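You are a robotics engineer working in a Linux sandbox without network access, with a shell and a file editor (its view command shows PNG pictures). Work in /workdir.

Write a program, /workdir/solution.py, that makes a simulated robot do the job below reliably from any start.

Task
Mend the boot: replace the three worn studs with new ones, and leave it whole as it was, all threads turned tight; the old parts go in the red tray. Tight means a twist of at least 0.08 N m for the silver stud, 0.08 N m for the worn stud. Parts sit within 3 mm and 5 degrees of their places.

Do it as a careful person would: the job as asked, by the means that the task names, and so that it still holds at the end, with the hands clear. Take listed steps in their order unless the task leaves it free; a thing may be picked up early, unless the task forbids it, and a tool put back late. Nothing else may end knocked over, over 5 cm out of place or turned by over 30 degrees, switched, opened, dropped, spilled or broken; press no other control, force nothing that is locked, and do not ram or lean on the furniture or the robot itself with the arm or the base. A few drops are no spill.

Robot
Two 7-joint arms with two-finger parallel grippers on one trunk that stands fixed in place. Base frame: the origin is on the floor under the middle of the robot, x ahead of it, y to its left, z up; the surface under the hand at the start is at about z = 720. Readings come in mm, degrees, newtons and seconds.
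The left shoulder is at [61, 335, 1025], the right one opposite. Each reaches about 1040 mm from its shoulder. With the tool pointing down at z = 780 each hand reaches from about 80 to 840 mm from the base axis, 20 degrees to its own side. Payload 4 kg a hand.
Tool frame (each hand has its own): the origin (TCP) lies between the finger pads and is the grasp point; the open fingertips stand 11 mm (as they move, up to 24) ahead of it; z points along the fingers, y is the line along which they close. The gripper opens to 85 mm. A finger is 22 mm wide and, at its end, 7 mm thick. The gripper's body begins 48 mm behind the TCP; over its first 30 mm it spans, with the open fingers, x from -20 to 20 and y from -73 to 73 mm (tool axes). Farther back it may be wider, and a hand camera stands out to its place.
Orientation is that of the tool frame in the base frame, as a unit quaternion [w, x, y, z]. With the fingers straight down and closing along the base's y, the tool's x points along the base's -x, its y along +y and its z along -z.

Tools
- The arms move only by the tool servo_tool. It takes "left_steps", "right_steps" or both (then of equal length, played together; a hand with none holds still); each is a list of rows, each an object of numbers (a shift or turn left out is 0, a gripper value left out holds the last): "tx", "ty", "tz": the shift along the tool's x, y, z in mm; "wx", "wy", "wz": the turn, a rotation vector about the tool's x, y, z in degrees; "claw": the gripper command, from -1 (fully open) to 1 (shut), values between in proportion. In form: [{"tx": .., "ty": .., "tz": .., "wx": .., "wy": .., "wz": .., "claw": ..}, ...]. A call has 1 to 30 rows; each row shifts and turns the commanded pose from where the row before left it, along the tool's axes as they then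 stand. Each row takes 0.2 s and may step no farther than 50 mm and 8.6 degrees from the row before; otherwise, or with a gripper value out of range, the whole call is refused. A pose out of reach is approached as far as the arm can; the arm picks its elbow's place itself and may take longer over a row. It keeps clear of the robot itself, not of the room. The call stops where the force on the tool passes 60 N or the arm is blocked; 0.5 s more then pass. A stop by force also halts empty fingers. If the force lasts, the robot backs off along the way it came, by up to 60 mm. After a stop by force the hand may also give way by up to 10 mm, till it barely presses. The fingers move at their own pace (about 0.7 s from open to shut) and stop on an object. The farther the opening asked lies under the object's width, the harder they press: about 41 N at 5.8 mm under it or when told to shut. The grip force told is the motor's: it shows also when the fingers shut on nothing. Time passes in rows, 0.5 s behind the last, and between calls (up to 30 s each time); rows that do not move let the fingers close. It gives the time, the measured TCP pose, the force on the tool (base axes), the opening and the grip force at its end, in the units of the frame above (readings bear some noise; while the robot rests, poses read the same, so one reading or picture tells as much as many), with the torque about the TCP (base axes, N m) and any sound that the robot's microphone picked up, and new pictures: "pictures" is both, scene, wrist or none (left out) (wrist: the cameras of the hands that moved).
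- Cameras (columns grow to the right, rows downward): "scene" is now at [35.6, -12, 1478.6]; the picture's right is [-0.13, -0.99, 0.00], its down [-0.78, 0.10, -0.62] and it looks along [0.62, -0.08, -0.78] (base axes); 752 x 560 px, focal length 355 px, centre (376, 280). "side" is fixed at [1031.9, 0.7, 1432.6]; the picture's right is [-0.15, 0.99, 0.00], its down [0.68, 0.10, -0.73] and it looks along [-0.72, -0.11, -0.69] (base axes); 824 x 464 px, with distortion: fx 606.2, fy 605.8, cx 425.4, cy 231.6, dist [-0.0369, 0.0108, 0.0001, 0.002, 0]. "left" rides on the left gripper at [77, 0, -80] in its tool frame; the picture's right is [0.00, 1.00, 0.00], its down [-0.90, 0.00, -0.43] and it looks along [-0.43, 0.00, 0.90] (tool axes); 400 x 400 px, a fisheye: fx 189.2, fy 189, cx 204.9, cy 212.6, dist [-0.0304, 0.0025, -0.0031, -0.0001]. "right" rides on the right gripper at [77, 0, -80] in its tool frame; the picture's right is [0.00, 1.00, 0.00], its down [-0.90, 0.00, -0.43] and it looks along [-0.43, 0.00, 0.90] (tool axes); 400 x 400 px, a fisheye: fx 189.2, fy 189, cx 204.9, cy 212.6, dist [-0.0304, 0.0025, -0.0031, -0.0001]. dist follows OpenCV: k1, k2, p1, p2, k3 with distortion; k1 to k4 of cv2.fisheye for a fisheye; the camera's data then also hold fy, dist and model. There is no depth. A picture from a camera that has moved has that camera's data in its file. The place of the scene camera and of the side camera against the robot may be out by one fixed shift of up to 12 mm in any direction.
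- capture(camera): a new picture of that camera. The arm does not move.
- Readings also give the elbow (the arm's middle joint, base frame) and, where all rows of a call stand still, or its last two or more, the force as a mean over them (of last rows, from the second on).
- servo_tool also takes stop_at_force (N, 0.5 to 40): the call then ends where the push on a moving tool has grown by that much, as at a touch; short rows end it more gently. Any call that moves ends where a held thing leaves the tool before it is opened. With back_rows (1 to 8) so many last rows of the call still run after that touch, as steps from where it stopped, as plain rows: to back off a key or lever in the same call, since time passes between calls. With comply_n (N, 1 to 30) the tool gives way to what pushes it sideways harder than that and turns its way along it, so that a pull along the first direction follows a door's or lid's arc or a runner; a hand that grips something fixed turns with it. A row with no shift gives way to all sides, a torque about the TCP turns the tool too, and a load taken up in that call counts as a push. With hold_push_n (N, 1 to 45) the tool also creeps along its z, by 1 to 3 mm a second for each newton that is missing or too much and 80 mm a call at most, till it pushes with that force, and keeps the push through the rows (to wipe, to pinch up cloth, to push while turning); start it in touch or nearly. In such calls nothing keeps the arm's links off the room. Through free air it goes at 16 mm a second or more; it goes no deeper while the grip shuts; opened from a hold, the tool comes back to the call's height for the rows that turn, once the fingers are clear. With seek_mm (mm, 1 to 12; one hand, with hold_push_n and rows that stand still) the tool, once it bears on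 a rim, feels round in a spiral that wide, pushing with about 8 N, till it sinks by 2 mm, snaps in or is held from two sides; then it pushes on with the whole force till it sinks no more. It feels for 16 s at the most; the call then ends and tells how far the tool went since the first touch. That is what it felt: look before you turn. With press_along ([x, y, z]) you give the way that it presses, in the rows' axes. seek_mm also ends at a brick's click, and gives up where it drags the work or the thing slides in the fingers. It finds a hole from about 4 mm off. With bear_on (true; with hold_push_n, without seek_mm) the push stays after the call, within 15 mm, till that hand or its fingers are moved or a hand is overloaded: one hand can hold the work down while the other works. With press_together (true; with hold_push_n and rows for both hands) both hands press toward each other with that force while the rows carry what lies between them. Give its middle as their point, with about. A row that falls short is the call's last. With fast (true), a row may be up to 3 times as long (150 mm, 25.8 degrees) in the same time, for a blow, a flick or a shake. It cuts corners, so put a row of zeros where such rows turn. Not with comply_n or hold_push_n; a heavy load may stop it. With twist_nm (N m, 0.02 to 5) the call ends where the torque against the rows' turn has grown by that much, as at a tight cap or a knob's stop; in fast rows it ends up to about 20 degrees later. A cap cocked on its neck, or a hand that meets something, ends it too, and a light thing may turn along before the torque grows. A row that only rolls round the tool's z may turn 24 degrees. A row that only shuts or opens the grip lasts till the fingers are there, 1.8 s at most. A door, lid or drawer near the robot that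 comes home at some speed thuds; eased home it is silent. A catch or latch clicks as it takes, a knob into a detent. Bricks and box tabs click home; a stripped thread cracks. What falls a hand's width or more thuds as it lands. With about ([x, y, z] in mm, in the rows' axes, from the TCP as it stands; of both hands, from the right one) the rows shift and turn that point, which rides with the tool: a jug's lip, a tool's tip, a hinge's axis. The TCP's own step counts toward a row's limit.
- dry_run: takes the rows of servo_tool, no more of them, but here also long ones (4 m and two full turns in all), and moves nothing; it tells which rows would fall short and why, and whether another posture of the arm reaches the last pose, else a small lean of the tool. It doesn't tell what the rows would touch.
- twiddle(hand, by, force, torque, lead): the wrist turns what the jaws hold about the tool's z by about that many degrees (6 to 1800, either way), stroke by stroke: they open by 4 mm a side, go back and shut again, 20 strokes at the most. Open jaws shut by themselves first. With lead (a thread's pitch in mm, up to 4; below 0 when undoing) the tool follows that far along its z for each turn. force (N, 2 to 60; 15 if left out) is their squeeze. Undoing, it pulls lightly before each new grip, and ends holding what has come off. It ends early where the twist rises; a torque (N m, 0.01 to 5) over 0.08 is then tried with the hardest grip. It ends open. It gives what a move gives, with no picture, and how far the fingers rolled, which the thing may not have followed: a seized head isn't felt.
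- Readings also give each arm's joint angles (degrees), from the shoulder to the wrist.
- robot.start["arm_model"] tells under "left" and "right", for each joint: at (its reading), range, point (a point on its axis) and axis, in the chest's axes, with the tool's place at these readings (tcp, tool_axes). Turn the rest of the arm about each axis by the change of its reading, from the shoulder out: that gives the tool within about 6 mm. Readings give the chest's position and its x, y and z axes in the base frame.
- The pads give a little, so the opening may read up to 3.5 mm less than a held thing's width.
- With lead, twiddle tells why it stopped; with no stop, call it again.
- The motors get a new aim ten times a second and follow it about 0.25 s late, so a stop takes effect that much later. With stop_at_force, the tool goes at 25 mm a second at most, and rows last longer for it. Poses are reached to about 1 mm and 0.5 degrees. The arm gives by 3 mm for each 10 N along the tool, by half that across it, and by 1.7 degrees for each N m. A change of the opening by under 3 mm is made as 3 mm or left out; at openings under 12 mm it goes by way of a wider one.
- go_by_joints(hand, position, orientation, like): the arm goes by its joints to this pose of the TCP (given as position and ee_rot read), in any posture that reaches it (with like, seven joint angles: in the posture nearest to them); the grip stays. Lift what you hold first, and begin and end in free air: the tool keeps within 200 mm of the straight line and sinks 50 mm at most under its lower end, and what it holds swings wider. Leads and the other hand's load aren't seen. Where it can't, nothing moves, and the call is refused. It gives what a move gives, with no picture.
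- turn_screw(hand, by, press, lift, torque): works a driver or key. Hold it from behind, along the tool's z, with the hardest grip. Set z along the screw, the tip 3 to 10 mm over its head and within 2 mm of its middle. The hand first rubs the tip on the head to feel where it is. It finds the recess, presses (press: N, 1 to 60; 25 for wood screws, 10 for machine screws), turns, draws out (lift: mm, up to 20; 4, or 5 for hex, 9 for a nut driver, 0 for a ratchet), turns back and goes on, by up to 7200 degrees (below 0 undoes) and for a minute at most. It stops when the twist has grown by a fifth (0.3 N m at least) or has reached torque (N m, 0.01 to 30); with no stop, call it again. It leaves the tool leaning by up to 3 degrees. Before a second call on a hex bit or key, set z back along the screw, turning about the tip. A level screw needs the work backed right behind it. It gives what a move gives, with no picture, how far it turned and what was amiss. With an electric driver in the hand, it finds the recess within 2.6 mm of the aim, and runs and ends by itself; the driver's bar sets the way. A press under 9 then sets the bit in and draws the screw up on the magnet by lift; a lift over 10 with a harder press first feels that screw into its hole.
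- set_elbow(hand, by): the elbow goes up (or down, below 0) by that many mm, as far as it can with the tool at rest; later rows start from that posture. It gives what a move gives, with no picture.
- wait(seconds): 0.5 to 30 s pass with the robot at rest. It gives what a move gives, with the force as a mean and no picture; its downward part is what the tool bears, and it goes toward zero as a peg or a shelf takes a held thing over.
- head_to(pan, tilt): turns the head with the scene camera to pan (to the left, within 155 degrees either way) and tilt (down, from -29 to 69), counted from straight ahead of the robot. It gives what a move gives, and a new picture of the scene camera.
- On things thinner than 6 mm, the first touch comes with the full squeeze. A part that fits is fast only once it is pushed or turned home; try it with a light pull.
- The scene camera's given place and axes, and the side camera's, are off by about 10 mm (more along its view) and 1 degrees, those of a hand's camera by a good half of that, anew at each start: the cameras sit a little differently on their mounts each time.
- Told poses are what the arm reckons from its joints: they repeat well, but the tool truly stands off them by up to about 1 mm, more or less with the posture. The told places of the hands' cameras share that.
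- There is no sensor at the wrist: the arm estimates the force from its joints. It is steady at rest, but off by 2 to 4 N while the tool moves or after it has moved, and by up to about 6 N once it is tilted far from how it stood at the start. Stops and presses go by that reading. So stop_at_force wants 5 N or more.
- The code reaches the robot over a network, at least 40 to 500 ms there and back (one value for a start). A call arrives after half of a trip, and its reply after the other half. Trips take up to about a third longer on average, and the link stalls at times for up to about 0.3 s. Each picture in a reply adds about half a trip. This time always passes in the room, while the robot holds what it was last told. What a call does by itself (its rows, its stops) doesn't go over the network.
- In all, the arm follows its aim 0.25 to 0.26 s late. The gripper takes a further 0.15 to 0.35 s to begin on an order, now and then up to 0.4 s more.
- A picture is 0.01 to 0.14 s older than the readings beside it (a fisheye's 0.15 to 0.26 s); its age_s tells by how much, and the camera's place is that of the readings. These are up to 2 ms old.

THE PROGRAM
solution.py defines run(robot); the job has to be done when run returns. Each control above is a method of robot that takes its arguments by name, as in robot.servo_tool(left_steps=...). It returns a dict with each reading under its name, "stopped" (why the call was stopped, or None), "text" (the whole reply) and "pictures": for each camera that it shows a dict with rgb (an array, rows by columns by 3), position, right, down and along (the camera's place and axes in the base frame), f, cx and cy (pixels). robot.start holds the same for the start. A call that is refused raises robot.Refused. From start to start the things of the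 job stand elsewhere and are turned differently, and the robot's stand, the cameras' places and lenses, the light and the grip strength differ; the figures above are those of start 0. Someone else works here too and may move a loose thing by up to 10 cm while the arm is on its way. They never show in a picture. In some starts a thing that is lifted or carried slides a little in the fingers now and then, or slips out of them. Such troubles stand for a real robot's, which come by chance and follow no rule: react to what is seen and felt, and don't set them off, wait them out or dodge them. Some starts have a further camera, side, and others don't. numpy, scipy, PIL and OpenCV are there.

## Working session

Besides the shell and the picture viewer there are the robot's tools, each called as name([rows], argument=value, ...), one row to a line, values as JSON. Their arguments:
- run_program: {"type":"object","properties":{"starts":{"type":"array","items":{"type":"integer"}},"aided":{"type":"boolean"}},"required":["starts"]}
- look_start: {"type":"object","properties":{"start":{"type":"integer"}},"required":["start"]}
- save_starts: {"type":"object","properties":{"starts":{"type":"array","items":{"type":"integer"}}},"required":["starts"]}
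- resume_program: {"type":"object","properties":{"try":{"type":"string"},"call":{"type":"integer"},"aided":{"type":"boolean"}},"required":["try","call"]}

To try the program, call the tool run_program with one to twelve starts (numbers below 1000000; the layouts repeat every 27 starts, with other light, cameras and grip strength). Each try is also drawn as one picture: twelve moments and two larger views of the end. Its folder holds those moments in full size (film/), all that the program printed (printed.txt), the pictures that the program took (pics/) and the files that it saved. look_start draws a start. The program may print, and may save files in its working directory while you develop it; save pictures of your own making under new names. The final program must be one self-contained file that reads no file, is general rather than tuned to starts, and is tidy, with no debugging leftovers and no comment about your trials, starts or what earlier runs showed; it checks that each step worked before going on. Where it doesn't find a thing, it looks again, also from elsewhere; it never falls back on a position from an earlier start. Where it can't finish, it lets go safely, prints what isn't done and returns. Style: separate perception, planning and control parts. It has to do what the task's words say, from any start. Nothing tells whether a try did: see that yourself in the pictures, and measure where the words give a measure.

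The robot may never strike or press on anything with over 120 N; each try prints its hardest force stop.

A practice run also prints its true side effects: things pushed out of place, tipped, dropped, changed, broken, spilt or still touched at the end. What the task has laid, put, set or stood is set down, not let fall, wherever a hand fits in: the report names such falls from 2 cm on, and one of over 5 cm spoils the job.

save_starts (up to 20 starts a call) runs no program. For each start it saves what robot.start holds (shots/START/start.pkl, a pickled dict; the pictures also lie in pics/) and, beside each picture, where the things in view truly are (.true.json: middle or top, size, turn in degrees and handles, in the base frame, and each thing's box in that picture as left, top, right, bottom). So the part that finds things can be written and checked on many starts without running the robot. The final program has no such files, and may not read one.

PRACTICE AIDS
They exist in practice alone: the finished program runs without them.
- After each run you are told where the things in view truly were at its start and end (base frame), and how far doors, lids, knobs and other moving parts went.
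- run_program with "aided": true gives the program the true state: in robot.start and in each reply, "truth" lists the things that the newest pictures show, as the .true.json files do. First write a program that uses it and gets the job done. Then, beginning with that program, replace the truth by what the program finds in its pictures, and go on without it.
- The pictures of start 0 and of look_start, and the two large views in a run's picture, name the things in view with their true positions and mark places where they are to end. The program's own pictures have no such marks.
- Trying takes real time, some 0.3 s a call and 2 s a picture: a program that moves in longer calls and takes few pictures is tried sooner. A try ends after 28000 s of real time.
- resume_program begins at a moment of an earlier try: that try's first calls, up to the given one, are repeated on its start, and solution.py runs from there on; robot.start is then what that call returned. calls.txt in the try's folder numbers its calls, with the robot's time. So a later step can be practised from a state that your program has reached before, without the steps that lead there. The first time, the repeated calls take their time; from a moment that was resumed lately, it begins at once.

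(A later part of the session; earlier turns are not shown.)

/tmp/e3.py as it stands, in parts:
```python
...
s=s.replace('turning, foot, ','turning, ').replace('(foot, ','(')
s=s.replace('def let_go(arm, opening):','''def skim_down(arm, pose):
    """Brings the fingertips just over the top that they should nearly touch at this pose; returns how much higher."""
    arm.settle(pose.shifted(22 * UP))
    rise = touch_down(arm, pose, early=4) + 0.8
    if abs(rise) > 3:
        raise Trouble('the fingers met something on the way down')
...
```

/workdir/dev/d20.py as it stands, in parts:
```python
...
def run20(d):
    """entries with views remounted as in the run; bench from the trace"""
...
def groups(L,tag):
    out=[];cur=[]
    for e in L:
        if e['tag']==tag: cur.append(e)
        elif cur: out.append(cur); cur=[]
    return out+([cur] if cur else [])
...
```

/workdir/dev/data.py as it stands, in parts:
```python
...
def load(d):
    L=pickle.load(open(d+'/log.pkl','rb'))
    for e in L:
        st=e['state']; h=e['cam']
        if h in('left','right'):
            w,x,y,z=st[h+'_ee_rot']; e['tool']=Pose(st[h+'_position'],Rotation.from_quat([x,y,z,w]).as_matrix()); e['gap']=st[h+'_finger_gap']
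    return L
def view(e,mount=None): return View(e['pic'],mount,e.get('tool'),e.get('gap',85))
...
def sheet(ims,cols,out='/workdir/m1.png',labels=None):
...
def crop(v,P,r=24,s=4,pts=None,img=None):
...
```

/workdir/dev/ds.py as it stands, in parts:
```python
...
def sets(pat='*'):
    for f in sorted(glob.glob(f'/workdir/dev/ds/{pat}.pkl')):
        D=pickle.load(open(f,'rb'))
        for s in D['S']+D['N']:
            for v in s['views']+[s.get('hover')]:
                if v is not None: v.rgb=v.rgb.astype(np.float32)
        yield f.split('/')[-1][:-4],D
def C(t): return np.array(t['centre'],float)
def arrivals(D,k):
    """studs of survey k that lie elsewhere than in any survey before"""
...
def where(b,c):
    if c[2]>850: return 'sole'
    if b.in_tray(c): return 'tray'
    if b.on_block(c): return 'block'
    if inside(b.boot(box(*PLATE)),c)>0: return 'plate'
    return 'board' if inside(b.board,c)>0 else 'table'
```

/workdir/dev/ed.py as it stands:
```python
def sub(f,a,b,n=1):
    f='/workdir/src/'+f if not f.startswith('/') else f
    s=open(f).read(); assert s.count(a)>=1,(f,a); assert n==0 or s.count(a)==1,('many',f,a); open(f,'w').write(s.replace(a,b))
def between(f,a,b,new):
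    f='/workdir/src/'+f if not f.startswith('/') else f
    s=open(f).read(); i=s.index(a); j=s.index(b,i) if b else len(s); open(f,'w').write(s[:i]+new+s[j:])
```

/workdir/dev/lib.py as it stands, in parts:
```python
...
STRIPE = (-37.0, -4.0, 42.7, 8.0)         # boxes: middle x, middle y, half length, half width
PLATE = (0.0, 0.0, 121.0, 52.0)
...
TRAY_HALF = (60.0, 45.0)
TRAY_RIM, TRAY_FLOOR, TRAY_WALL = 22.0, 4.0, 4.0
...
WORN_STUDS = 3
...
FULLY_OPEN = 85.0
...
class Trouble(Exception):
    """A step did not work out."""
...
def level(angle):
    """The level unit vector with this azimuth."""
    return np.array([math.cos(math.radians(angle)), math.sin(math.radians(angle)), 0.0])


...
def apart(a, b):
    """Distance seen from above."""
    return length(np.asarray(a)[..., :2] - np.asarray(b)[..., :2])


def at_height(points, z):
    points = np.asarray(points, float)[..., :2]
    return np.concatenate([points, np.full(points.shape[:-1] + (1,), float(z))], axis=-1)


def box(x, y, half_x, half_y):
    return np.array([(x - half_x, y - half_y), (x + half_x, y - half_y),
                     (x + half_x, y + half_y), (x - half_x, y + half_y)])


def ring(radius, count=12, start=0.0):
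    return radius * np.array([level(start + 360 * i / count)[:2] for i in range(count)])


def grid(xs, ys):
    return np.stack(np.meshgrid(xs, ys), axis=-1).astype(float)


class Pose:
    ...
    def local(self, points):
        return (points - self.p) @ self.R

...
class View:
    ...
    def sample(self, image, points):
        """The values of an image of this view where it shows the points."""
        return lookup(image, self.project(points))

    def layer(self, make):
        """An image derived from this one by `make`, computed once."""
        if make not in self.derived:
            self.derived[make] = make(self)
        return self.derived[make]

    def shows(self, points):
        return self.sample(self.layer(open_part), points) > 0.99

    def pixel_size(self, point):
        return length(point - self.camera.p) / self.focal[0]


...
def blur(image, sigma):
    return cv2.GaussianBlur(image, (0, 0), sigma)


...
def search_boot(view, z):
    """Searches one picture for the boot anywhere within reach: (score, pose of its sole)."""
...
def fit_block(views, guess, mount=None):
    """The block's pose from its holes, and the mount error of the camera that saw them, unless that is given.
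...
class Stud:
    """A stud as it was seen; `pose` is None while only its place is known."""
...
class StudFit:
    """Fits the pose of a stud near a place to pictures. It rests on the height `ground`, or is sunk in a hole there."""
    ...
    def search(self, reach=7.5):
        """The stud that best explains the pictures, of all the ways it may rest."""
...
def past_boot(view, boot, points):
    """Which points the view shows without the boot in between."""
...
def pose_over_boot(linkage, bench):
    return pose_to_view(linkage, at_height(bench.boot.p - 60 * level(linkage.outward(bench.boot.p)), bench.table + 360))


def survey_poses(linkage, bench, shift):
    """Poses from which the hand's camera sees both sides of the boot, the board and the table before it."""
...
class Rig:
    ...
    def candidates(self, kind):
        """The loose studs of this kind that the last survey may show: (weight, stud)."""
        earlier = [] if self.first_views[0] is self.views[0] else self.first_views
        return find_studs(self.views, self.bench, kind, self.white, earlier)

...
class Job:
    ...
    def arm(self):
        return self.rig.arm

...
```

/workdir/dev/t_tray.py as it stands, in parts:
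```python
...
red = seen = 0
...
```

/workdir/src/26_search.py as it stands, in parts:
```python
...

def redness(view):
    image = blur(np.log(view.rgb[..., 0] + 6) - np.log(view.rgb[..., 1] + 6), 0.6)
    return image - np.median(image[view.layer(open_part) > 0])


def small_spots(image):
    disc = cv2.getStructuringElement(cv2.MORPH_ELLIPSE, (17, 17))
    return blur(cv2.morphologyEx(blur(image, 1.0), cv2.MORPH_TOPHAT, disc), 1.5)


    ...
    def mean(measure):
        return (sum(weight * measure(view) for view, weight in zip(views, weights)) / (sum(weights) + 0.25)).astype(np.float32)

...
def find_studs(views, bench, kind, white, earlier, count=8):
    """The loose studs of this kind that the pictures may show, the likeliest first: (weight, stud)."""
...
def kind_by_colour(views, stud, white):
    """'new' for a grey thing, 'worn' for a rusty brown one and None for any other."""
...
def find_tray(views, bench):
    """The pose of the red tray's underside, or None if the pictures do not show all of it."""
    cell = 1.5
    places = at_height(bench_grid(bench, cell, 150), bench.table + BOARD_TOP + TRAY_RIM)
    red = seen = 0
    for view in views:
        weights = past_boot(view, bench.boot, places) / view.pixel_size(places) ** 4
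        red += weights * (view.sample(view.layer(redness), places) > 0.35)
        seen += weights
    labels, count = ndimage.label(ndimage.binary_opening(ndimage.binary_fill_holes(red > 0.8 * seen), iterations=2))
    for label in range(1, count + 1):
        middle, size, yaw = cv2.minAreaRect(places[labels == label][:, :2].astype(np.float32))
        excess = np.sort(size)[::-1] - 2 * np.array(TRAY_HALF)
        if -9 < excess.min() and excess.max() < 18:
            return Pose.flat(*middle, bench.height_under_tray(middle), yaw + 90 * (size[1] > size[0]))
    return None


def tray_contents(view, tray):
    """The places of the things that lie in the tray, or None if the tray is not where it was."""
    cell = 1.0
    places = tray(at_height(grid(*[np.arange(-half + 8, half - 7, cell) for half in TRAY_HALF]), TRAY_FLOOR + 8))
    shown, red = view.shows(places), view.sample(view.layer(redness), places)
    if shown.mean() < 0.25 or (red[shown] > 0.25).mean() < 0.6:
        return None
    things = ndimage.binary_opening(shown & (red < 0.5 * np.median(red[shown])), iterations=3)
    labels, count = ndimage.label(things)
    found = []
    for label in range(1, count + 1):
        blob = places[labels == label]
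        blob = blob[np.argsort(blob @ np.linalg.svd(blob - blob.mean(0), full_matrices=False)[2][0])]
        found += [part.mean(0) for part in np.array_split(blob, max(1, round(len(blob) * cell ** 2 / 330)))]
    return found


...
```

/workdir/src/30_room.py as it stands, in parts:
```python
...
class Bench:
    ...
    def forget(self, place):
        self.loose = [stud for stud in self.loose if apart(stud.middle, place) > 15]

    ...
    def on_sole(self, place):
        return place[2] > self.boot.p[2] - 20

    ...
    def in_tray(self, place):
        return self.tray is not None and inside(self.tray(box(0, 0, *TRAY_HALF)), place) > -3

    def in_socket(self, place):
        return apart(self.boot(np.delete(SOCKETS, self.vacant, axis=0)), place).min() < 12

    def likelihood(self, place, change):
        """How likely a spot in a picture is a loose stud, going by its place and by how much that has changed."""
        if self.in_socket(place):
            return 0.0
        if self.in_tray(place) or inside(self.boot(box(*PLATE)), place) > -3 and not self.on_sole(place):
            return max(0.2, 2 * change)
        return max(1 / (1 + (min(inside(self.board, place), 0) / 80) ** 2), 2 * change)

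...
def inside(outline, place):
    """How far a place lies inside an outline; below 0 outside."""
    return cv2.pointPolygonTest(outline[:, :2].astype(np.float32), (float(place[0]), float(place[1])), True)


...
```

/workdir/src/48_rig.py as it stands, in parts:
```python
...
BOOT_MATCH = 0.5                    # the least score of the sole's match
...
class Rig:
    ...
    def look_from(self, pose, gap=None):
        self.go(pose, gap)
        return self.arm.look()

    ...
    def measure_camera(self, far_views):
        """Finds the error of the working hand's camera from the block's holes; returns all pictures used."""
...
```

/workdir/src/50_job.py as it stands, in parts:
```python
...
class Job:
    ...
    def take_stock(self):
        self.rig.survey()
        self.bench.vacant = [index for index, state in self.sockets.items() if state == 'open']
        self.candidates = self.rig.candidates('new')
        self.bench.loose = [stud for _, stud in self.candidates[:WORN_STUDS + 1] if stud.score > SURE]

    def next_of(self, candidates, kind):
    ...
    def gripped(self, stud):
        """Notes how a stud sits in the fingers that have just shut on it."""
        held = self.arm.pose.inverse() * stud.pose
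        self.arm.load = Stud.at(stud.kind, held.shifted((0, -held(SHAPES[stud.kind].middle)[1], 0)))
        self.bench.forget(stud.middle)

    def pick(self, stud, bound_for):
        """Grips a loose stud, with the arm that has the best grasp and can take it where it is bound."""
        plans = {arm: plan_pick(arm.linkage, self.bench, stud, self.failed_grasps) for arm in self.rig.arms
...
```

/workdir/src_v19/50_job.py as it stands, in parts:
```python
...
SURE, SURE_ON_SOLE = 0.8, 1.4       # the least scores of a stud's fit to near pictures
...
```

View /workdir/m1.png

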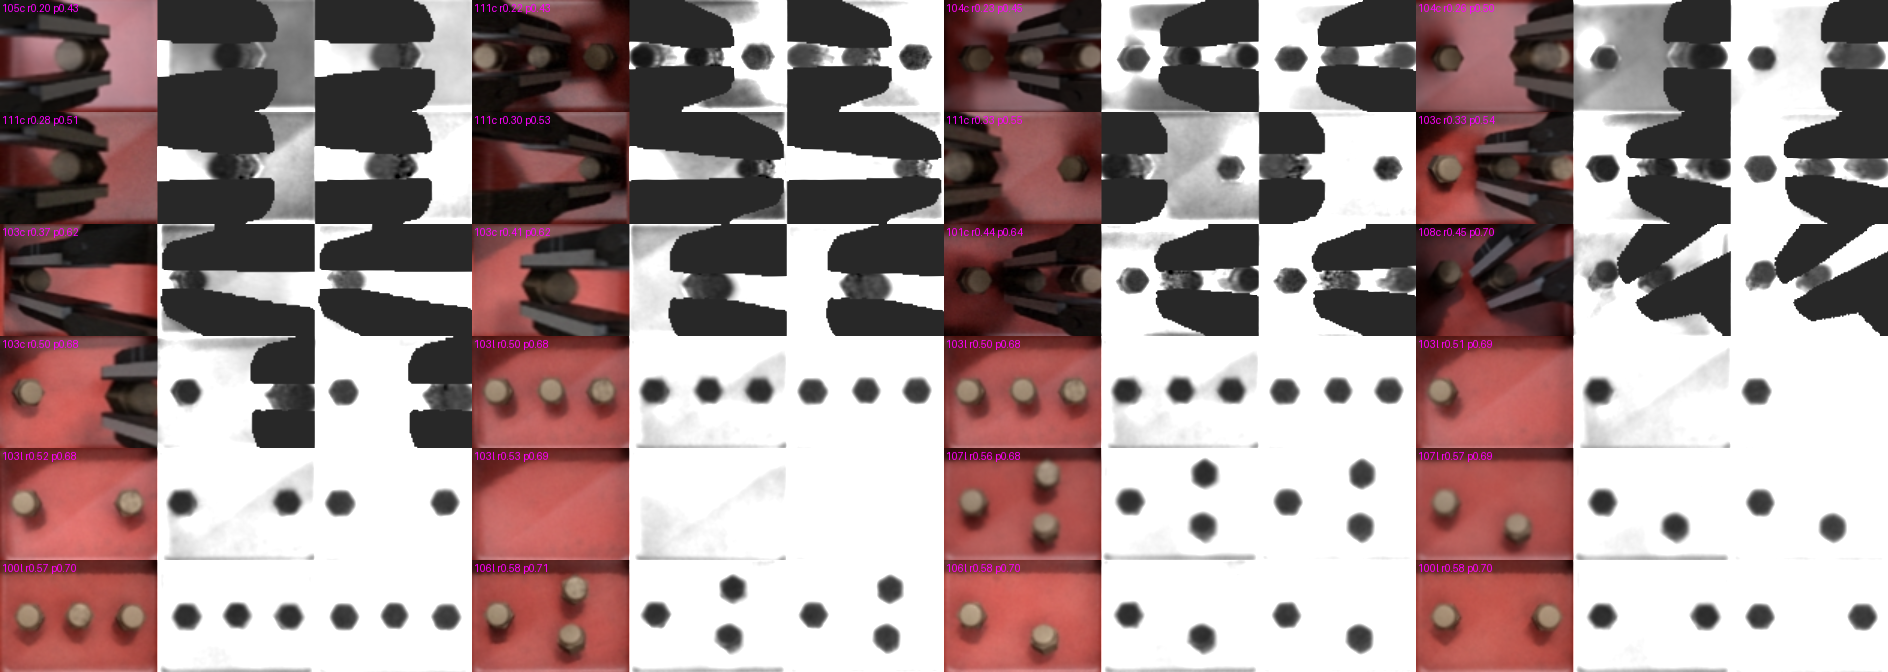

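```bash
cd /workdir; cp -r src src_v22; cd dev; cat > e1.py <<'E'
from ed import *
between('26_search.py','def redness(view):','def small_spots','''def redness(view):
    """High on the tray, also where it shines pink with glare."""
    image = np.log(blur(view.rgb, 0.7) + 6) @ np.float32([1, -2, 1])
    return image - np.median(image[view.layer(open_part) > 0])


''')
sub('26_search.py','places) > 0.35)','places) > 0.4)')
sub('26_search.py','''    shown, red = view.shows(places), view.sample(view.layer(redness), places)
    if shown.mean() < 0.25 or (red[shown] > 0.25).mean() < 0.6:
        return None
    things = ndimage.binary_opening(shown & (red < 0.5 * np.median(red[shown])), iterations=3)
    labels, count = ndimage.label(things)
''','''    shown, red = view.shows(places), view.sample(view.layer(redness), places) > 0.33
    if shown.mean() < 0.25 or red[shown].mean() < 0.6:
        return None
    labels, count = ndimage.label(ndimage.binary_opening(shown & ~red, iterations=3))
''')
E
python e1.py; cd ..; ./build.sh lib; cd dev; cat > t_tray3.py <<'E'
from d20 import *
T=pickle.load(open('tray.pkl','rb'))
cur=None
for t in T:
    v=t['view']; v.derived={}
    if t['d']!=cur: cur=t['d']; print('\n',cur,end=' ')
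    r=tray_contents(v,t['tray'])
    print(t['tag'][0]+str(None if r is None else len(r)),end=' ')
    places = t['tray'](at_height(grid(*[np.arange(-half + 8, half - 7, 1.0) for half in TRAY_HALF]), TRAY_FLOOR + 8))
    sh=v.shows(places); red=v.sample(v.layer(redness),places)>0.33
    if t['tag'][0]=='l':
        lab,n=ndimage.label(ndimage.binary_opening(sh&~red,iterations=3)); print([int((lab==i).sum()) for i in range(1,n+1)],end=' ')
    else: print('(%.2f %.2f)'%(sh.mean(),red[sh].mean()),end=' ')
E
python t_tray3.py; cat t_tray.py; cat ds.py
```

```text
 100 l0 [] c2 (0.47 0.86) c1 (0.32 0.90) l1 [240] c1 (0.94 0.97) c2 (0.79 0.92) l2 [231, 240] c3 (0.71 0.86) c3 (0.54 0.79) l3 [239, 224, 237] 
 101 l0 [] c1 (0.46 0.87) c1 (0.27 0.89) l1 [229] c1 (0.94 0.97) c2 (0.80 0.92) l2 [243, 233] c2 (0.70 0.86) c3 (0.54 0.79) l3 [235, 217, 231] 
 102 l0 [] c1 (0.47 0.87) c1 (0.31 0.90) l1 [242] c1 (0.95 0.97) c2 (0.79 0.91) l2 [231, 233] c2 (0.70 0.87) c3 (0.54 0.78) l3 [229, 223, 228] 
 103 l0 [] c2 (0.47 0.86) c1 (0.31 0.90) l1 [236] c1 (0.94 0.97) c2 (0.79 0.92) l2 [248, 239] c3 (0.71 0.86) c3 (0.54 0.80) l3 [228, 236, 248] 
 104 l0 [] c1 (0.94 0.99) c1 (0.81 0.96) l1 [227] c1 (0.93 0.97) c2 (0.79 0.92) l2 [245, 225] c3 (0.69 0.85) c3 (0.55 0.79) l3 [253, 212, 223] 
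 105 l0 [] c2 (0.45 0.85) l0 [] c0 (0.94 1.00) c1 (0.78 0.95) l1 [224] c2 (0.67 0.85) c2 (0.40 0.88) l2 [222, 234] c2 (0.94 0.93) c3 (0.78 0.86) l3 [219, 225, 225] 
 106 l0 [] c0 (0.95 1.00) c1 (0.79 0.96) l1 [224] c1 (0.94 0.96) c2 (0.78 0.90) l2 [221, 247] c2 (0.64 0.84) c3 (0.37 0.78) l3 [234, 233, 244] 
 107 l0 [] c0 (0.95 1.00) c1 (0.79 0.96) l1 [222] c1 (0.95 0.96) c2 (0.78 0.89) l2 [236, 243] c3 (0.65 0.83) c3 (0.38 0.76) l3 [246, 240, 250] 
 108 l0 [] c0 (0.93 0.99) c1 (0.79 0.96) l1 [224] c1 (0.94 0.97) c2 (0.79 0.92) l2 [244, 231] c3 (0.78 0.88) c2 (0.59 0.89) l3 [242, 227, 213] 
 109 l0 [] c2 (0.48 0.87) c1 (0.30 0.89) l1 [238] c1 (0.96 0.97) c2 (0.79 0.91) l2 [238, 236] c2 (0.69 0.86) c3 (0.54 0.80) l3 [214, 228, 244] 
 110 l0 [] c0 (0.92 1.00) c1 (0.79 0.96) l1 [237] c2 (0.45 0.78) c2 (0.27 0.81) l2 [267, 233] c3 (0.71 0.85) c3 (0.55 0.77) l3 [256, 227, 234] 
 111 l0 [] c2 (0.46 0.86) c1 (0.30 0.90) l1 [217] c1 (0.94 0.96) c2 (0.79 0.92) l2 [248, 231] c2 (0.70 0.87) c3 (0.53 0.78) l3 [244, 199, 211] from d16 import *
from synth import layout
L=run16('/workdir/runs/016_start56'); bench,_=layout(2)
V=[e['view'] for e in L[:11]]
cell=1.5
places = at_height(bench_grid(bench.boot, cell), bench.table + BOARD_TOP + TRAY_RIM)
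red = seen = 0
for view in V:
    weights = past_boot(view, bench.boot, places) / view.pixel_size(places) ** 4
    red += weights * (view.sample(view.layer(redness), places) > 0.35)
    seen += weights
labels, count = ndimage.label(ndimage.binary_opening(ndimage.binary_fill_holes(red > 0.7 * seen), iterations=2))
for label in range(1,count+1): print(cv2.minAreaRect(places[labels == label][:, :2].astype(np.float32)))
sheet([255*red/(seen+1e-9),V[5].rgb,V[6].rgb],3)
from data import *
import pickle,glob
def sets(pat='*'):
    for f in sorted(glob.glob(f'/workdir/dev/ds/{pat}.pkl')):
        D=pickle.load(open(f,'rb'))
        for s in D['S']+D['N']:
            for v in s['views']+[s.get('hover')]:
                if v is not None: v.rgb=v.rgb.astype(np.float32)
        yield f.split('/')[-1][:-4],D
def C(t): return np.array(t['centre'],float)
def arrivals(D,k):
    """studs of survey k that lie elsewhere than in any survey before"""
    s=D['S'][k]; out=[]
    for t in s['truth']:
        c=C(t)
        if c[2]<700 or c[2]>866: continue
        if c[2]>850 and apart(s['bench'].boot(SOCKETS),c).min()<6: continue
        if any(u['name']==t['name'] and length(C(u)-c)<8 for p in D['S'][:k] for u in p['truth']): continue
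        if any(length(C(u)-c)<9 for u in out): continue
        out.append(t)
    return out
def where(b,c):
    if c[2]>850: return 'sole'
    if b.in_tray(c): return 'tray'
    if b.on_block(c): return 'block'
    if inside(b.boot(box(*PLATE)),c)>0: return 'plate'
    return 'board' if inside(b.board,c)>0 else 'table'
```

```bash
cd /workdir/dev; cat t_find.py; cat > e2.py <<'E'
from ed import *
sub('26_search.py','cell ** 2 / 330','cell ** 2 / 270')
sub('30_room.py','''        if self.in_socket(place):
            return 0.0
        if self.in_tray(place) or inside(self.boot(box(*PLATE)), place) > -3 and not self.on_sole(place):
            return max(0.2, 2 * change)
''','''        if self.in_socket(place) or self.on_sole(place) and inside(self.boot(box(*STRIPE)), place) > -6:
            return 0.0
        if self.in_tray(place) or self.on_sole(place) or inside(self.boot(box(*PLATE)), place) > -3:
            return max(0.2, 2 * change)
''')
sub('50_job.py','''        self.bench.loose = [stud for _, stud in self.candidates[:WORN_STUDS + 1] if stud.score > SURE]
''','''        self.bench.loose = [stud for weight, stud in self.candidates[:WORN_STUDS + 1] if weight > 0.08 and stud.score > SURE]
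''')
sub('50_job.py','''        self.bench.forget(stud.middle)

    def pick(''','''        self.bench.forget(stud.middle)
        self.candidates = [pair for pair in self.candidates if apart(pair[1].middle, stud.middle) > 15]

    def pick(''')
E
python e2.py; cd ..; ./build.sh lib; cd dev; cat > t_f22.py <<'E'
from d20 import *
import sys
for d in sorted(glob.glob('/workdir/runs/022_start*'))[int(sys.argv[1])::2]:
    L,bench,white=run20(d)
    G=groups(L,'survey')
    first=[e['view'] for e in G[0]]
    M=[e['view'] for e in groups(L,'measure_camera')[0]]
    print(d[-3:],'tray',bench.tray and (bench.tray.p.round(),round(bench.tray.yaw)))
    for k,g in enumerate(G):
        V=[e['view'] for e in g]
        if len(V)<8: continue
        sc,bench.boot=search_boot(V[0],bench.boot.p[2])
        if k==0: V=V+M
        t=find_tray(V,bench)
        F=find_studs(V,bench,'new',white[g[0]['cam']],first if k else [])
        print('   ',k,t and (t.p-bench.tray.p).round(1)[:2],' | '.join('%.2f %s%s s%.1f'%(w,'SOLE'*int(bench.on_sole(s.middle))+'TRAY'*int(bench.in_tray(s.middle)),s.middle.round()[:2],s.score) for w,s in F[:5]),flush=True)
E
(python t_f22.py 0 > f0.txt 2>&1 &  python t_f22.py 1 > f1.txt 2>&1; wait); cat f0.txt f1.txt
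```

```text
from ds import *
import sys,time
part=int(sys.argv[1])
for i,(name,D) in enumerate(sets('02*')):
    if i%2!=part: continue
    S=D['S']
    for k in range(1,len(S)):
        G,b=S[k]['views'],S[k]['bench']
        b.vacant=[i for i in range(6) if not any(apart(C(t),b.socket(i))<5 for t in S[k]['truth'])]
        for kind,nm in (('new','silver stud'),('worn','worn stud')):
            A=[t for t in arrivals(D,k) if t['name']==nm and not b.on_block(C(t)) and not (kind=='worn' and b.in_tray(C(t)))]
            if not A: continue
            t0=time.time(); FF=find_studs(G,b,kind,D['white'],S[0]['views']); F=[s for w,s in FF]; W={id(s):round(float(w),2) for w,s in FF}
            if kind=='worn': F=[s for s in F if not b.in_tray(s.middle)]
            sil=[C(t) for t in S[k]['truth'] if t['name']==nm]
            for t in A:
                c=C(t); hit=[(i,round(float(s.score),2),round(float(apart(s.middle,c)),1),W[id(s)]) for i,s in enumerate(F) if length(s.middle-c)<12]
                false=[(i,where(b,s.middle),round(float(s.score),2),W[id(s)]) for i,s in enumerate(F) if min(length(s.middle-x) for x in sil)>12]
                if not hit or hit[0][2]>4 or hit[0][1]<0.85 or any(f[0]<hit[0][0] for f in false):
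                    print('\n',name[2:3],name[9:],k,kind,where(b,c),t['tilt'],'found',hit,'false',false[:3],[(i,round(float(s),2)) for i,(s,p) in enumerate(spot_studs(G,b,kind,S[0]['views'])) if length(p-c)<12][:1],round(time.time()-t0),flush=True)
                else: print(kind[0],hit[0][3],false[0][3] if false else 0,end='; ')
        for v in G: v.derived={}
100 tray (array([516.,  54., 730.]), 90)
    0 [0. 0.] 0.37 [ 565. -182.] s1.1 | 0.29 [ 528. -105.] s1.1 | 0.24 [ 761. -105.] s1.1 | 0.01 [534. 152.] s0.0 | 0.01 [561. 152.] s0.0
    1 [-0.8 -0.7] 0.08 TRAY[516.  23.] s0.0 | 0.07 TRAY[516.  92.] s0.0 | 0.04 TRAY[519.  56.] s0.0 | 0.02 [ 473. -217.] s0.0 | 0.02 [ 473. -313.] s0.0
102 tray (array([515.,  54., 729.]), 90)
    0 [ 0.  -0.8] 0.35 [ 581. -150.] s1.4 | 0.29 [ 586. -358.] s1.3 | 0.24 [707.  67.] s1.1 | 0.01 [623. -18.] s0.0 | 0.01 [626. -54.] s0.0
    1 [ 0.8 -0.7] 0.25 [ 586. -357.] s1.1 | 0.24 [708.  67.] s1.1 | 0.08 TRAY[517.  90.] s0.0 | 0.01 [ 581. -150.] s0.0 | 0.01 [626. -12.] s0.0
    2 [ 0.  -1.5] 0.27 [ 585. -357.] s1.2 | 0.24 [707.  70.] s1.0 | 0.02 TRAY[517.  90.] s0.0 | 0.01 [626. -15.] s0.0 | 0.01 [626. -99.] s0.0
    3 [ 0.  -0.8] 0.25 [ 586. -357.] s1.1 | 0.24 [708.  68.] s1.1 | 0.07 TRAY[517.  90.] s0.0 | 0.01 [ 581. -150.] s0.0 | 0.01 [626. -12.] s0.0
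    4 [1.5 0. ] 0.05 TRAY[517.  57.] s0.0 | 0.05 TRAY[517.  24.] s0.0 | 0.05 TRAY[520.  90.] s0.0 | 0.02 [706.  64.] s0.0 | 0.01 [ 716. -227.] s0.0
104 tray (array([518.,  45., 730.]), 2)
    0 [ 0.5 -6.2] 0.38 [513. -65.] s1.3 | 0.37 [ 456. -205.] s1.3 | 0.27 [ 745. -158.] s1.1 | 0.01 TRAY[568.  19.] s0.0 | 0.01 SOLE[ 629. -110.] s0.0
    1 [0.2 1. ] 0.31 [ 748. -158.] s1.1 | 0.08 TRAY[487.  46.] s0.0 | 0.02 TRAY[556.  49.] s0.0 | 0.01 [ 476. -116.] s0.0 | 0.01 [ 476. -164.] s0.0
    2 [0.  1.7] 0.06 TRAY[517.  46.] s0.0 | 0.04 TRAY[487.  46.] s0.0 | 0.02 TRAY[556.  49.] s0.0 | 0.01 [ 476. -161.] s0.0 | 0.01 [ 476. -116.] s0.0
106 tray (array([514., 204., 729.]), 90)
    0 [ 0. -0.] 0.52 [568.  53.] s1.5 | 0.32 [ 599. -190.] s1.3 | 0.27 [ 507. -214.] s1.3 | 0.01 [ 458. -186.] s0.0 | 0.01 [ 569. -183.] s0.0
    1 [-0.8  0.7] 0.21 [ 509. -217.] s1.1 | 0.07 TRAY[502. 219.] s0.0 | 0.02 [ 472. -114.] s0.0 | 0.02 [ 473. -162.] s0.0 | 0.02 TRAY[517. 171.] s0.0
    2 [-0.8  1.5] 0.02 [ 472. -114.] s0.0 | 0.02 [ 473. -162.] s0.0 | 0.02 [472. -66.] s0.0 | 0.02 TRAY[535. 222.] s0.0 | 0.02 TRAY[517. 171.] s0.0
108 tray (array([529.,  80., 729.]), 158)
    0 [ 0.4 -0.5] 0.37 [ 576. -179.] s1.6 | 0.32 [ 591. -253.] s1.3 | 0.29 [483. -21.] s1.1 | 0.02 [ 476. -115.] s0.0 | 0.01 [455. -19.] s0.0
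    1 [-1.5 -2.1] 0.02 TRAY[563.  65.] s0.0 | 0.02 TRAY[500.  92.] s0.0 | 0.02 [ 473. -166.] s0.0 | 0.02 TRAY[530.  77.] s0.0 | 0.01 [ 473. -118.] s0.0
110 tray (array([515.,  66., 728.]), 38)
    0 [ 0.7 -2.7] 0.42 [ 582. -177.] s1.2 | 0.23 [ 459. -194.] s1.0 | 0.18 [ 492. -273.] s1.0 | 0.02 [537.  16.] s0.0 | 0.01 [ 474. -164.] s0.0
    1 [2.1 0.5] 0.27 [ 459. -191.] s1.0 | 0.13 [ 490. -277.] s0.8 | 0.06 TRAY[492.  46.] s0.0 | 0.02 [540.  19.] s0.0 | 0.01 [456.  13.] s0.0
    2 [2.4 0.3] 0.02 TRAY[546.  88.] s0.0 | 0.02 [537.  16.] s0.0 | 0.02 TRAY[519.  67.] s0.0 | 0.01 TRAY[492.  46.] s0.0 | 0.01 [ 474. -116.] s0.0
101 tray (array([506.,  14., 729.]), 57)
    0 [-0.2 -2.3] 0.44 [ 584. -102.] s1.3 | 0.39 [ 582. -155.] s1.3 | 0.14 [ 815. -139.] s0.9 | 0.02 [539. -28.] s0.0 | 0.01 TRAY[449. -10.] s0.0
    1 [-0.8 -1.1] 0.17 [ 814. -141.] s1.0 | 0.05 TRAY[488. -16.] s0.0 | 0.02 TRAY[527.  44.] s0.0 | 0.02 [500. -73.] s0.0 | 0.02 [512. -73.] s0.0
    2 [-1.2 -1.2] 0.02 TRAY[527.  44.] s0.0 | 0.02 [500. -73.] s0.0 | 0.02 TRAY[506.  14.] s0.0 | 0.02 TRAY[488. -16.] s0.0 | 0.01 [ 476. -163.] s0.0
103 tray (array([ 513., -175.,  729.]), 122)
    0 [ 0.8 -2.9] 0.30 [ 713. -397.] s1.2 | 0.24 [ 752. -344.] s1.0 | 0.24 [596. -27.] s1.1 | 0.01 TRAY[ 563. -199.] s0.0 | 0.01 TRAY[ 458. -151.] s0.0
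    1 [0.3 0.3] 0.25 [597. -26.] s1.2 | 0.24 [ 755. -344.] s1.1 | 0.11 TRAY[ 533. -205.] s0.0 | 0.01 [ 473. -313.] s0.0 | 0.01 [ 515. -268.] s0.0
    2 [0.8 0.1] 0.07 TRAY[ 497. -145.] s0.0 | 0.04 TRAY[ 533. -205.] s0.0 | 0.03 TRAY[ 515. -172.] s0.0 | 0.02 [587. -31.] s0.0 | 0.01 [ 704. -400.] s0.0
105 tray (array([ 724., -542.,  729.]), 23)
    0 [-0.   0.1] 0.40 [ 679. -282.] s1.3 | 0.31 [ 759. -443.] s1.3 | 0.22 [ 491. -331.] s1.0 | 0.01 [ 709. -488.] s0.0 | 0.01 TRAY[ 667. -530.] s0.0
    1 [-0.1  1.4] 0.29 [ 711. -287.] s0.9 | 0.27 [ 758. -443.] s1.2 | 0.24 [ 492. -331.] s1.0 | 0.01 [ 661. -566.] s0.0 | 0.01 [ 709. -491.] s0.0
    2 [ 0.3 -0.2] 0.26 [ 758. -444.] s1.1 | 0.24 [ 492. -331.] s1.0 | 0.13 TRAY[ 694. -557.] s0.0 | 0.01 [ 709. -491.] s0.0 | 0.01 TRAY[ 667. -530.] s0.0
    3 [-0.3  1.3] 0.25 [ 759. -443.] s1.1 | 0.25 [ 492. -331.] s1.0 | 0.02 TRAY[ 694. -557.] s0.0 | 0.01 [ 709. -491.] s0.0 | 0.01 [ 676. -284.] s0.0
    4 [ 0.2 -0.5] 0.27 [ 758. -444.] s1.2 | 0.25 [ 492. -331.] s1.0 | 0.13 TRAY[ 694. -557.] s0.0 | 0.01 [ 709. -491.] s0.0 | 0.01 SOLE[ 619. -482.] s0.0
    5 [ 0.3 -0.4] 0.26 [ 758. -444.] s1.1 | 0.23 [ 492. -331.] s1.0 | 0.12 TRAY[ 694. -557.] s0.0 | 0.01 [ 709. -491.] s0.0 | 0.01 TRAY[ 667. -530.] s0.0
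    6 [-0.3  0.9] 0.48 [ 718. -376.] s1.2 | 0.26 [ 492. -331.] s1.0 | 0.02 TRAY[ 694. -557.] s0.0 | 0.01 [ 709. -491.] s0.0 | 0.01 [ 769. -443.] s0.0
    7 [ 0.6 -0.8] 0.13 TRAY[ 694. -557.] s0.0 | 0.10 TRAY[ 748. -554.] s0.0 | 0.03 TRAY[ 733. -521.] s0.0 | 0.01 [ 709. -491.] s0.0 | 0.01 [ 538. -320.] s0.0
107 tray (array([513., 206., 729.]), 90)
    0 [0. 0.] 0.40 [562. 109.] s1.3 | 0.33 [ 576. -163.] s1.3 | 0.29 [507.  69.] s1.1 | 0.01 [457. -71.] s0.0 | 0.01 [ 457. -188.] s0.0
    1 [0.7 0.8] 0.26 [510. -25.] s1.1 | 0.09 TRAY[502. 224.] s0.0 | 0.08 TRAY[517. 176.] s0.0 | 0.04 TRAY[481. 218.] s0.0 | 0.02 [ 472. -112.] s0.0
    2 [-0.7 -1.5] 0.04 TRAY[517. 173.] s0.0 | 0.02 TRAY[502. 221.] s0.0 | 0.02 TRAY[535. 221.] s0.0 | 0.02 [496.  65.] s0.0 | 0.01 [562. 134.] s0.0
109 tray (array([513., 153., 729.]), 90)
    0 [0. 0.] 0.39 [531.  29.] s1.2 | 0.36 [517. -26.] s1.3 | 0.33 [ 707. -218.] s1.1 | 0.01 [543. 253.] s0.0 | 0.01 TRAY[549. 106.] s0.0
    1 [0.7 1.5] 0.06 TRAY[516. 157.] s0.0 | 0.02 TRAY[516. 190.] s0.0 | 0.02 TRAY[516. 121.] s0.0 | 0.01 [ 474. -164.] s0.0 | 0.01 [ 474. -116.] s0.0
111 tray (array([ 727., -459.,  729.]), 36)
    0 [-0.   1.5] 0.44 [ 706. -372.] s1.4 | 0.34 [ 644. -186.] s1.2 | 0.24 [ 454. -349.] s1.1 | 0.01 [ 712. -406.] s0.0 | 0.01 TRAY[ 787. -456.] s0.0
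    1 [-0.2 -0.2] 0.46 [ 769. -328.] s1.1 | 0.32 [ 644. -186.] s1.2 | 0.25 [ 452. -348.] s1.1 | 0.02 [ 619. -322.] s0.0 | 0.02 [ 757. -375.] s0.0
    2 [-0.1  0.1] 0.25 [ 452. -347.] s1.1 | 0.15 TRAY[ 754. -438.] s0.0 | 0.10 TRAY[ 700. -478.] s0.0 | 0.02 [ 619. -319.] s0.0 | 0.02 [ 715. -400.] s0.0
    3 [0.1 0.8] 0.09 TRAY[ 754. -438.] s0.0 | 0.02 [ 538. -316.] s0.0 | 0.02 [ 631. -319.] s0.0 | 0.02 TRAY[ 700. -478.] s0.0 | 0.02 TRAY[ 727. -460.] s0.0
```

```bash
cd /workdir/dev; cat > e3.py <<'E'
from ed import *
between('26_search.py','        stud = Stud(kind, place)\n        if clear:','    return sorted(found, key=lambda pair','''        stud = Stud(kind, place)
        if clear:
            nearest = sorted(clear, key=lambda view: view.pixel_size(place))[:3]
            fitted = StudFit(nearest, kind, place, bench).search(4.5)
            if fitted.score > 0.5 and kind_by_colour(nearest, fitted, white) == kind:
                stud = fitted
            elif kind_by_colour(nearest, stud, white) not in (kind, None):
                strength *= 0.3
        if strength > 0.02 and not bench.in_socket(stud.middle):
            in_the_way = stud.score > 1 and bench.on_sole(stud.middle)
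            found.append((strength * np.clip(stud.score, 0.2, 1.2) * (3 if in_the_way else 1), stud))
''')
between('48_rig.py','        views = [self.look_from(pose_over_boot(arm.linkage, self.outset)','    def candidates','''        far_views = [self.look_from(pose_over_boot(arm.linkage, self.outset), None if arm.holding else FULLY_OPEN)]
        shift = 45 * level(135 * self.attempt) * (self.attempt % 3 == 2)
        far_views += [self.look_from(pose) for pose in survey_poses(arm.linkage, self.outset, shift)]
        views = self.measure_camera(far_views) if arm.mount is None else far_views
        score, boot = search_boot(views[0], bench.boot.p[2])
        if score < BOOT_MATCH:
            raise Trouble('the boot is not to be seen')
        bench.boot = boot
        bench.block = fit_block(views, bench.block, arm.mount)[0]
        bench.tray = find_tray(far_views, bench) or bench.tray
        self.views, self.first_views, self.white = views, self.first_views or far_views, arm.white

''')
E
python e3.py; cd ..; ./build.sh lib; cd dev; cat hook_drop.py; (timeout 570 python t_find.py 0 > f0.txt 2>&1 &  timeout 570 python t_find.py 1 > f1.txt 2>&1; wait); cat f0.txt f1.txt
```

```text
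# ---- dev only: lets a stud fall on purpose, to try the recovery; ends after the first socket
import random
class _Over(BaseException): pass
_plan = {}
_tr2 = Arm.travel
def _trav2(s, room, goal, gap=None):
    if not _plan:
        r = random.Random(str(SPY.start['right_position'])); k = r.random()
        _plan.update(kind='worn' if k < 0.6 else 'new', share=r.choice([0.05, 0.25, 0.4, 0.6, 0.8]) if k < 0.6 else r.choice([0.6, 0.8, 0.9, 1.0]), done=False)
    if s.load and not _plan['done'] and s.load.kind == _plan['kind'] and (s.load.kind == 'worn' or SPY.tag == 'examine' and goal.p[2] > 880):
        _plan['done'] = True
        poses = [p for leg in s.linkage.route(room, s.aim, goal, s.gap) for p in leg]
        d = np.cumsum([length(a.p - b.p) + 1e-3 for a, b in zip([s.aim] + poses, poses)])
        n = int(np.searchsorted(d, _plan['share'] * d[-1] - 1e-6)) + 1
        s.play(poses[:n] + [None]); at = s.pose.p.round()
        s.play([30, None, None]); s.play([SHUT])
        note('## dropped', _plan, at); print('dropped', _plan['kind'], at)
        raise Trouble('the stud slipped out of the fingers')
    _tr2(s, room, goal, gap)
Arm.travel = _trav2
_ch = Job.chores
def _chores(s):
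    if _plan.get('done') and not s.strays and (_plan['kind'] == 'worn' or 'done' in s.sockets.values()): raise _Over
    return _ch(s)
Job.chores = _chores
_w = Job.work
def _work(s):
    try: _w(s)
    except _Over: s.take_stock(); s.rig.park(s.arm)
Job.work = _work
w 0.34 0.02; w 0.2 0.02; n 0.17 0.03; 
 0 17 2 new tray 91 found [(0, 1.3, 4.4, 0.96)] false [(3, 'block', 0.0, 0.02), (4, 'block', 0.0, 0.02), (5, 'board', 0.0, 0.01)] [(0, 0.8)] 8
w 0.3 0.02; n 0.32 0.02; w 0.32 0.03; 
 1 24 2 worn board 0 found [(0, 0.73, 2.4, 0.07)] false [(1, 'board', 0.0, 0.02), (2, 'board', 0.0, 0.02), (3, 'board', 0.0, 0.02)] [(2, 0.1)] 8
w 0.44 0.01; w 1.16 0.01; n 0.18 0.06; n 0.38 0.06; n 0.32 0.07; 
 1 26 7 new sole 111 found [(2, 0.65, 8.1, 0.03)] false [(3, 'sole', 0.0, 0.02), (4, 'sole', 0.0, 0.02), (5, 'board', 0.0, 0.01)] [] 9
w 0.42 0.03; w 0.7 0.03; w 0.46 0.03; n 0.45 0.03; 
 1 31 9 new sole 91 found [(0, 1.14, 4.9, 0.31)] false [(3, 'sole', 0.0, 0.04), (4, 'block', 0.0, 0.03), (5, 'board', 0.0, 0.02)] [(7, 0.09)] 9
w 0.44 0.02; w 0.41 0.02; w 0.52 0.02; 
 1 37 5 worn sole 180 found [] false [(0, 'board', 0.0, 0.02), (1, 'table', 0.0, 0.02), (2, 'board', 0.0, 0.01)] [(25, 0.03)] 9

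 1 37 6 new board 116 found [] false [(2, 'block', 0.0, 0.02), (3, 'block', 0.0, 0.01), (4, 'block', 0.0, 0.01)] [] 10
n 0.18 0.02; n 0.3 0.02; 
 1 37 9 new plate 91 found [] false [(2, 'block', 0.0, 0.02), (3, 'block', 0.0, 0.01), (4, 'block', 0.0, 0.01)] [] 9
n 0.37 0.02; w 0.26 0.02; w 0.16 0.03; 
 1 57 5 new table 91 found [(2, 0.9, 4.4, 0.18)] false [(3, 'sole', 0.54, 0.04), (4, 'sole', 0.0, 0.04), (5, 'board', 0.0, 0.02)] [(2, 0.2)] 10
n 0.83 0.06; w 0.26 0.1; w 0.34 0.09; w 0.19 0.1; 
 1 83 4 worn board 35 found [(1, 0.83, 1.3, 0.12)] false [(2, 'table', 0.51, 0.06), (3, 'board', 0.52, 0.05), (4, 'board', 0.0, 0.02)] [(1, 0.15)] 8
n 0.25 0.03; w 0.22 0.02; n 0.39 0.03; w 0.35 0.02; 
 0 23 1 worn board 0 found [] false [(0, 'table', 0.0, 0.02), (1, 'table', 0.0, 0.02), (2, 'board', 0.0, 0.01)] [] 9
n 0.97 0.04; n 0.41 0.05; w 0.16 0.02; w 0.35 0.02; w 0.48 0.02; w 0.37 0.02; w 0.45 0.02; w 0.49 0.02; w 0.15 0.02; w 0.46 0.02; w 0.27 0.02; w 0.38 0.02; w 0.17 0.02; w 0.31 0.02; w 0.31 0.02; n 0.37 0.03; n 0.35 0.04; n 0.27 0.04; n 0.32 0.03; 
 1 32 1 worn sole 180 found [] false [(0, 'board', 0.0, 0.02), (1, 'board', 0.0, 0.02), (2, 'table', 0.0, 0.02)] [(281, 0.0)] 8
n 0.4 0.04; w 0.43 0.02; w 0.43 0.02; w 0.24 0.02; 
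 1 32 5 worn sole 180 found [] false [(0, 'board', 0.0, 0.03), (1, 'table', 0.0, 0.02), (2, 'table', 0.0, 0.02)] [(263, 0.0)] 9
w 0.29 0.02; n 0.44 0.08; w 0.3 0.02; 
 1 45 2 worn plate 35 found [] false [(1, 'table', 0.0, 0.02), (2, 'board', 0.0, 0.02), (3, 'table', 0.0, 0.02)] [(34, 0.04)] 10
n 0.42 0.02; w 0.38 0.02; w 1.74 0.02; 
 1 61 3 worn table 35 found [(0, 0.66, 2.3, 0.17)] false [(1, 'board', 0.0, 0.02), (2, 'board', 0.0, 0.02), (3, 'table', 0.0, 0.02)] [(0, 0.26)] 9
w 0.41 0.02; w 0.41 0.02; w 0.52 0.02; n 0.29 0.06; 
 1 61 10 new plate 35 found [] false [(2, 'tray', 0.0, 0.11), (3, 'sole', 0.0, 0.05), (4, 'plate', 0.0, 0.03)] [] 8
w 0.28 0.02; w 0.22 0.02; n 0.4 0.01; n 0.3 0.02; 
```

```bash
cd /workdir/dev; cat > t_sole.py <<'E'
from ds import *
ims=[];lab=[]
for name,D in sets('02*'):
    S=D['S']
    for k in range(1,len(S)):
        b=S[k]['bench']
        for t in arrivals(D,k):
            c=C(t)
            if c[2]>850:
                print(name,k,t['name'],t['tilt'],b.boot.local(c).round(1))
                V=sorted(S[k]['views'],key=lambda v:v.pixel_size(c)+10*(not v.shows(c)))[:3]
                for v in V: ims.append(crop(v,c,30,3)); lab.append(name[-5:]+' %d %s'%(k,t['name'][:4]))
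sheet(ims,9,labels=lab)
E
python t_sole.py
```

```text
021_start26 2 worn stud 180 [17.  -3.1  9. ]
021_start26 7 silver stud 111 [37.  -4.3  9. ]
021_start31 2 worn stud 33 [ 36.9 -15.3   8.4]
021_start31 9 silver stud 91 [-117.     3.     8.4]
021_start32 1 worn stud 180 [-78.1 -13.3   9.3]
021_start32 5 worn stud 180 [11.9 -9.1  9.3]
021_start37 5 worn stud 180 [59.6 25.   8.8]
021_start61 2 worn stud 91 [-27.  -21.    8.3]
```

View /workdir/m1.png

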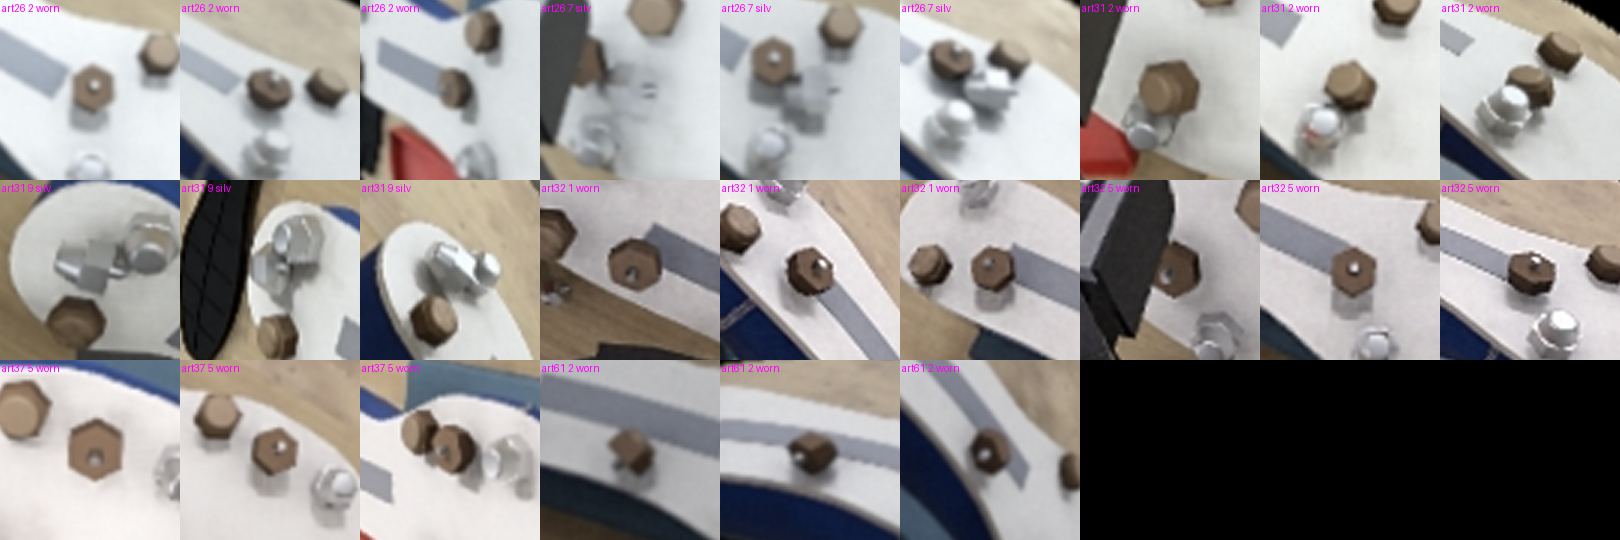

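```bash
cd /workdir/dev; cat > t_sole2.py <<'E'
from ds import *
def raw(view):
    image = np.log(blur(view.rgb, 0.7) + 6) @ np.float32([1, -1.5, 0.5])
    return image-np.median(image[view.layer(open_part) > 0])
rows=[]
for name,D in sets('02*'):
    S=D['S']
    for k in range(1,len(S)):
        b=S[k]['bench']
        for t in arrivals(D,k):
            c=C(t)
            if t['name']=='worn stud' and not b.in_tray(c):
                V=[v for v in sorted(S[k]['views'],key=lambda v:v.pixel_size(c)) if past_boot(v,b.boot,c+at_height(ring(10,6),0)).all()][:3]
                if not V: continue
                r=[np.percentile(v.sample(v.layer(raw),c+at_height(np.vstack([ring(3),ring(6)]),0)),[50,90]) for v in V]
                p=[np.percentile(v.sample(v.layer(redness),c+at_height(np.vstack([ring(3),ring(6)]),0)),[50,90]) for v in V]
                rows.append((np.mean(r,0)[1],name[-5:],k,where(b,c),t['tilt'],np.mean(r,0).round(2),np.mean(p,0).round(2)))
        for v in S[k]['views']: v.derived={}
for r in sorted(rows)[::-1][:22]: print(*r[1:])
E
python t_sole2.py
```

```text
art83 1 board 33 [0.1  0.15] [0.06 0.12]
art28 2 board 180 [0.11 0.14] [0.09 0.14]
art25 4 board 155 [0.12 0.13] [0.1  0.11]
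art57 1 board 180 [0.09 0.13] [0.06 0.1 ]
art32 6 board 91 [0.08 0.12] [0.04 0.07]
art11 1 board 136 [0.1  0.12] [0.08 0.1 ]
art45 1 board 91 [0.09 0.12] [0.07 0.09]
art61 2 sole 91 [0.09 0.11] [0.09 0.11]
art96 2 board 35 [0.06 0.1 ] [0.04 0.07]
art32 1 sole 180 [0.08 0.1 ] [0.08 0.1 ]
art32 5 sole 180 [0.08 0.1 ] [0.07 0.1 ]
art22 1 board 35 [0.07 0.1 ] [0.01 0.04]
art61 5 board 91 [0.08 0.1 ] [0.08 0.1 ]
art32 3 table 180 [0.08 0.1 ] [0.09 0.11]
art28 3 board 35 [0.07 0.09] [0.02 0.06]
art28 4 board 91 [0.07 0.09] [0.05 0.07]
art32 4 board 180 [0.08 0.09] [0.08 0.11]
art83 2 board 180 [0.08 0.09] [0.08 0.1 ]
art61 4 table 91 [0.08 0.09] [0.07 0.09]
art61 3 table 35 [0.07 0.09] [0.05 0.07]
art61 6 board 91 [0.07 0.09] [0.07 0.09]
art61 1 table 91 [0.07 0.09] [0.07 0.09]
```

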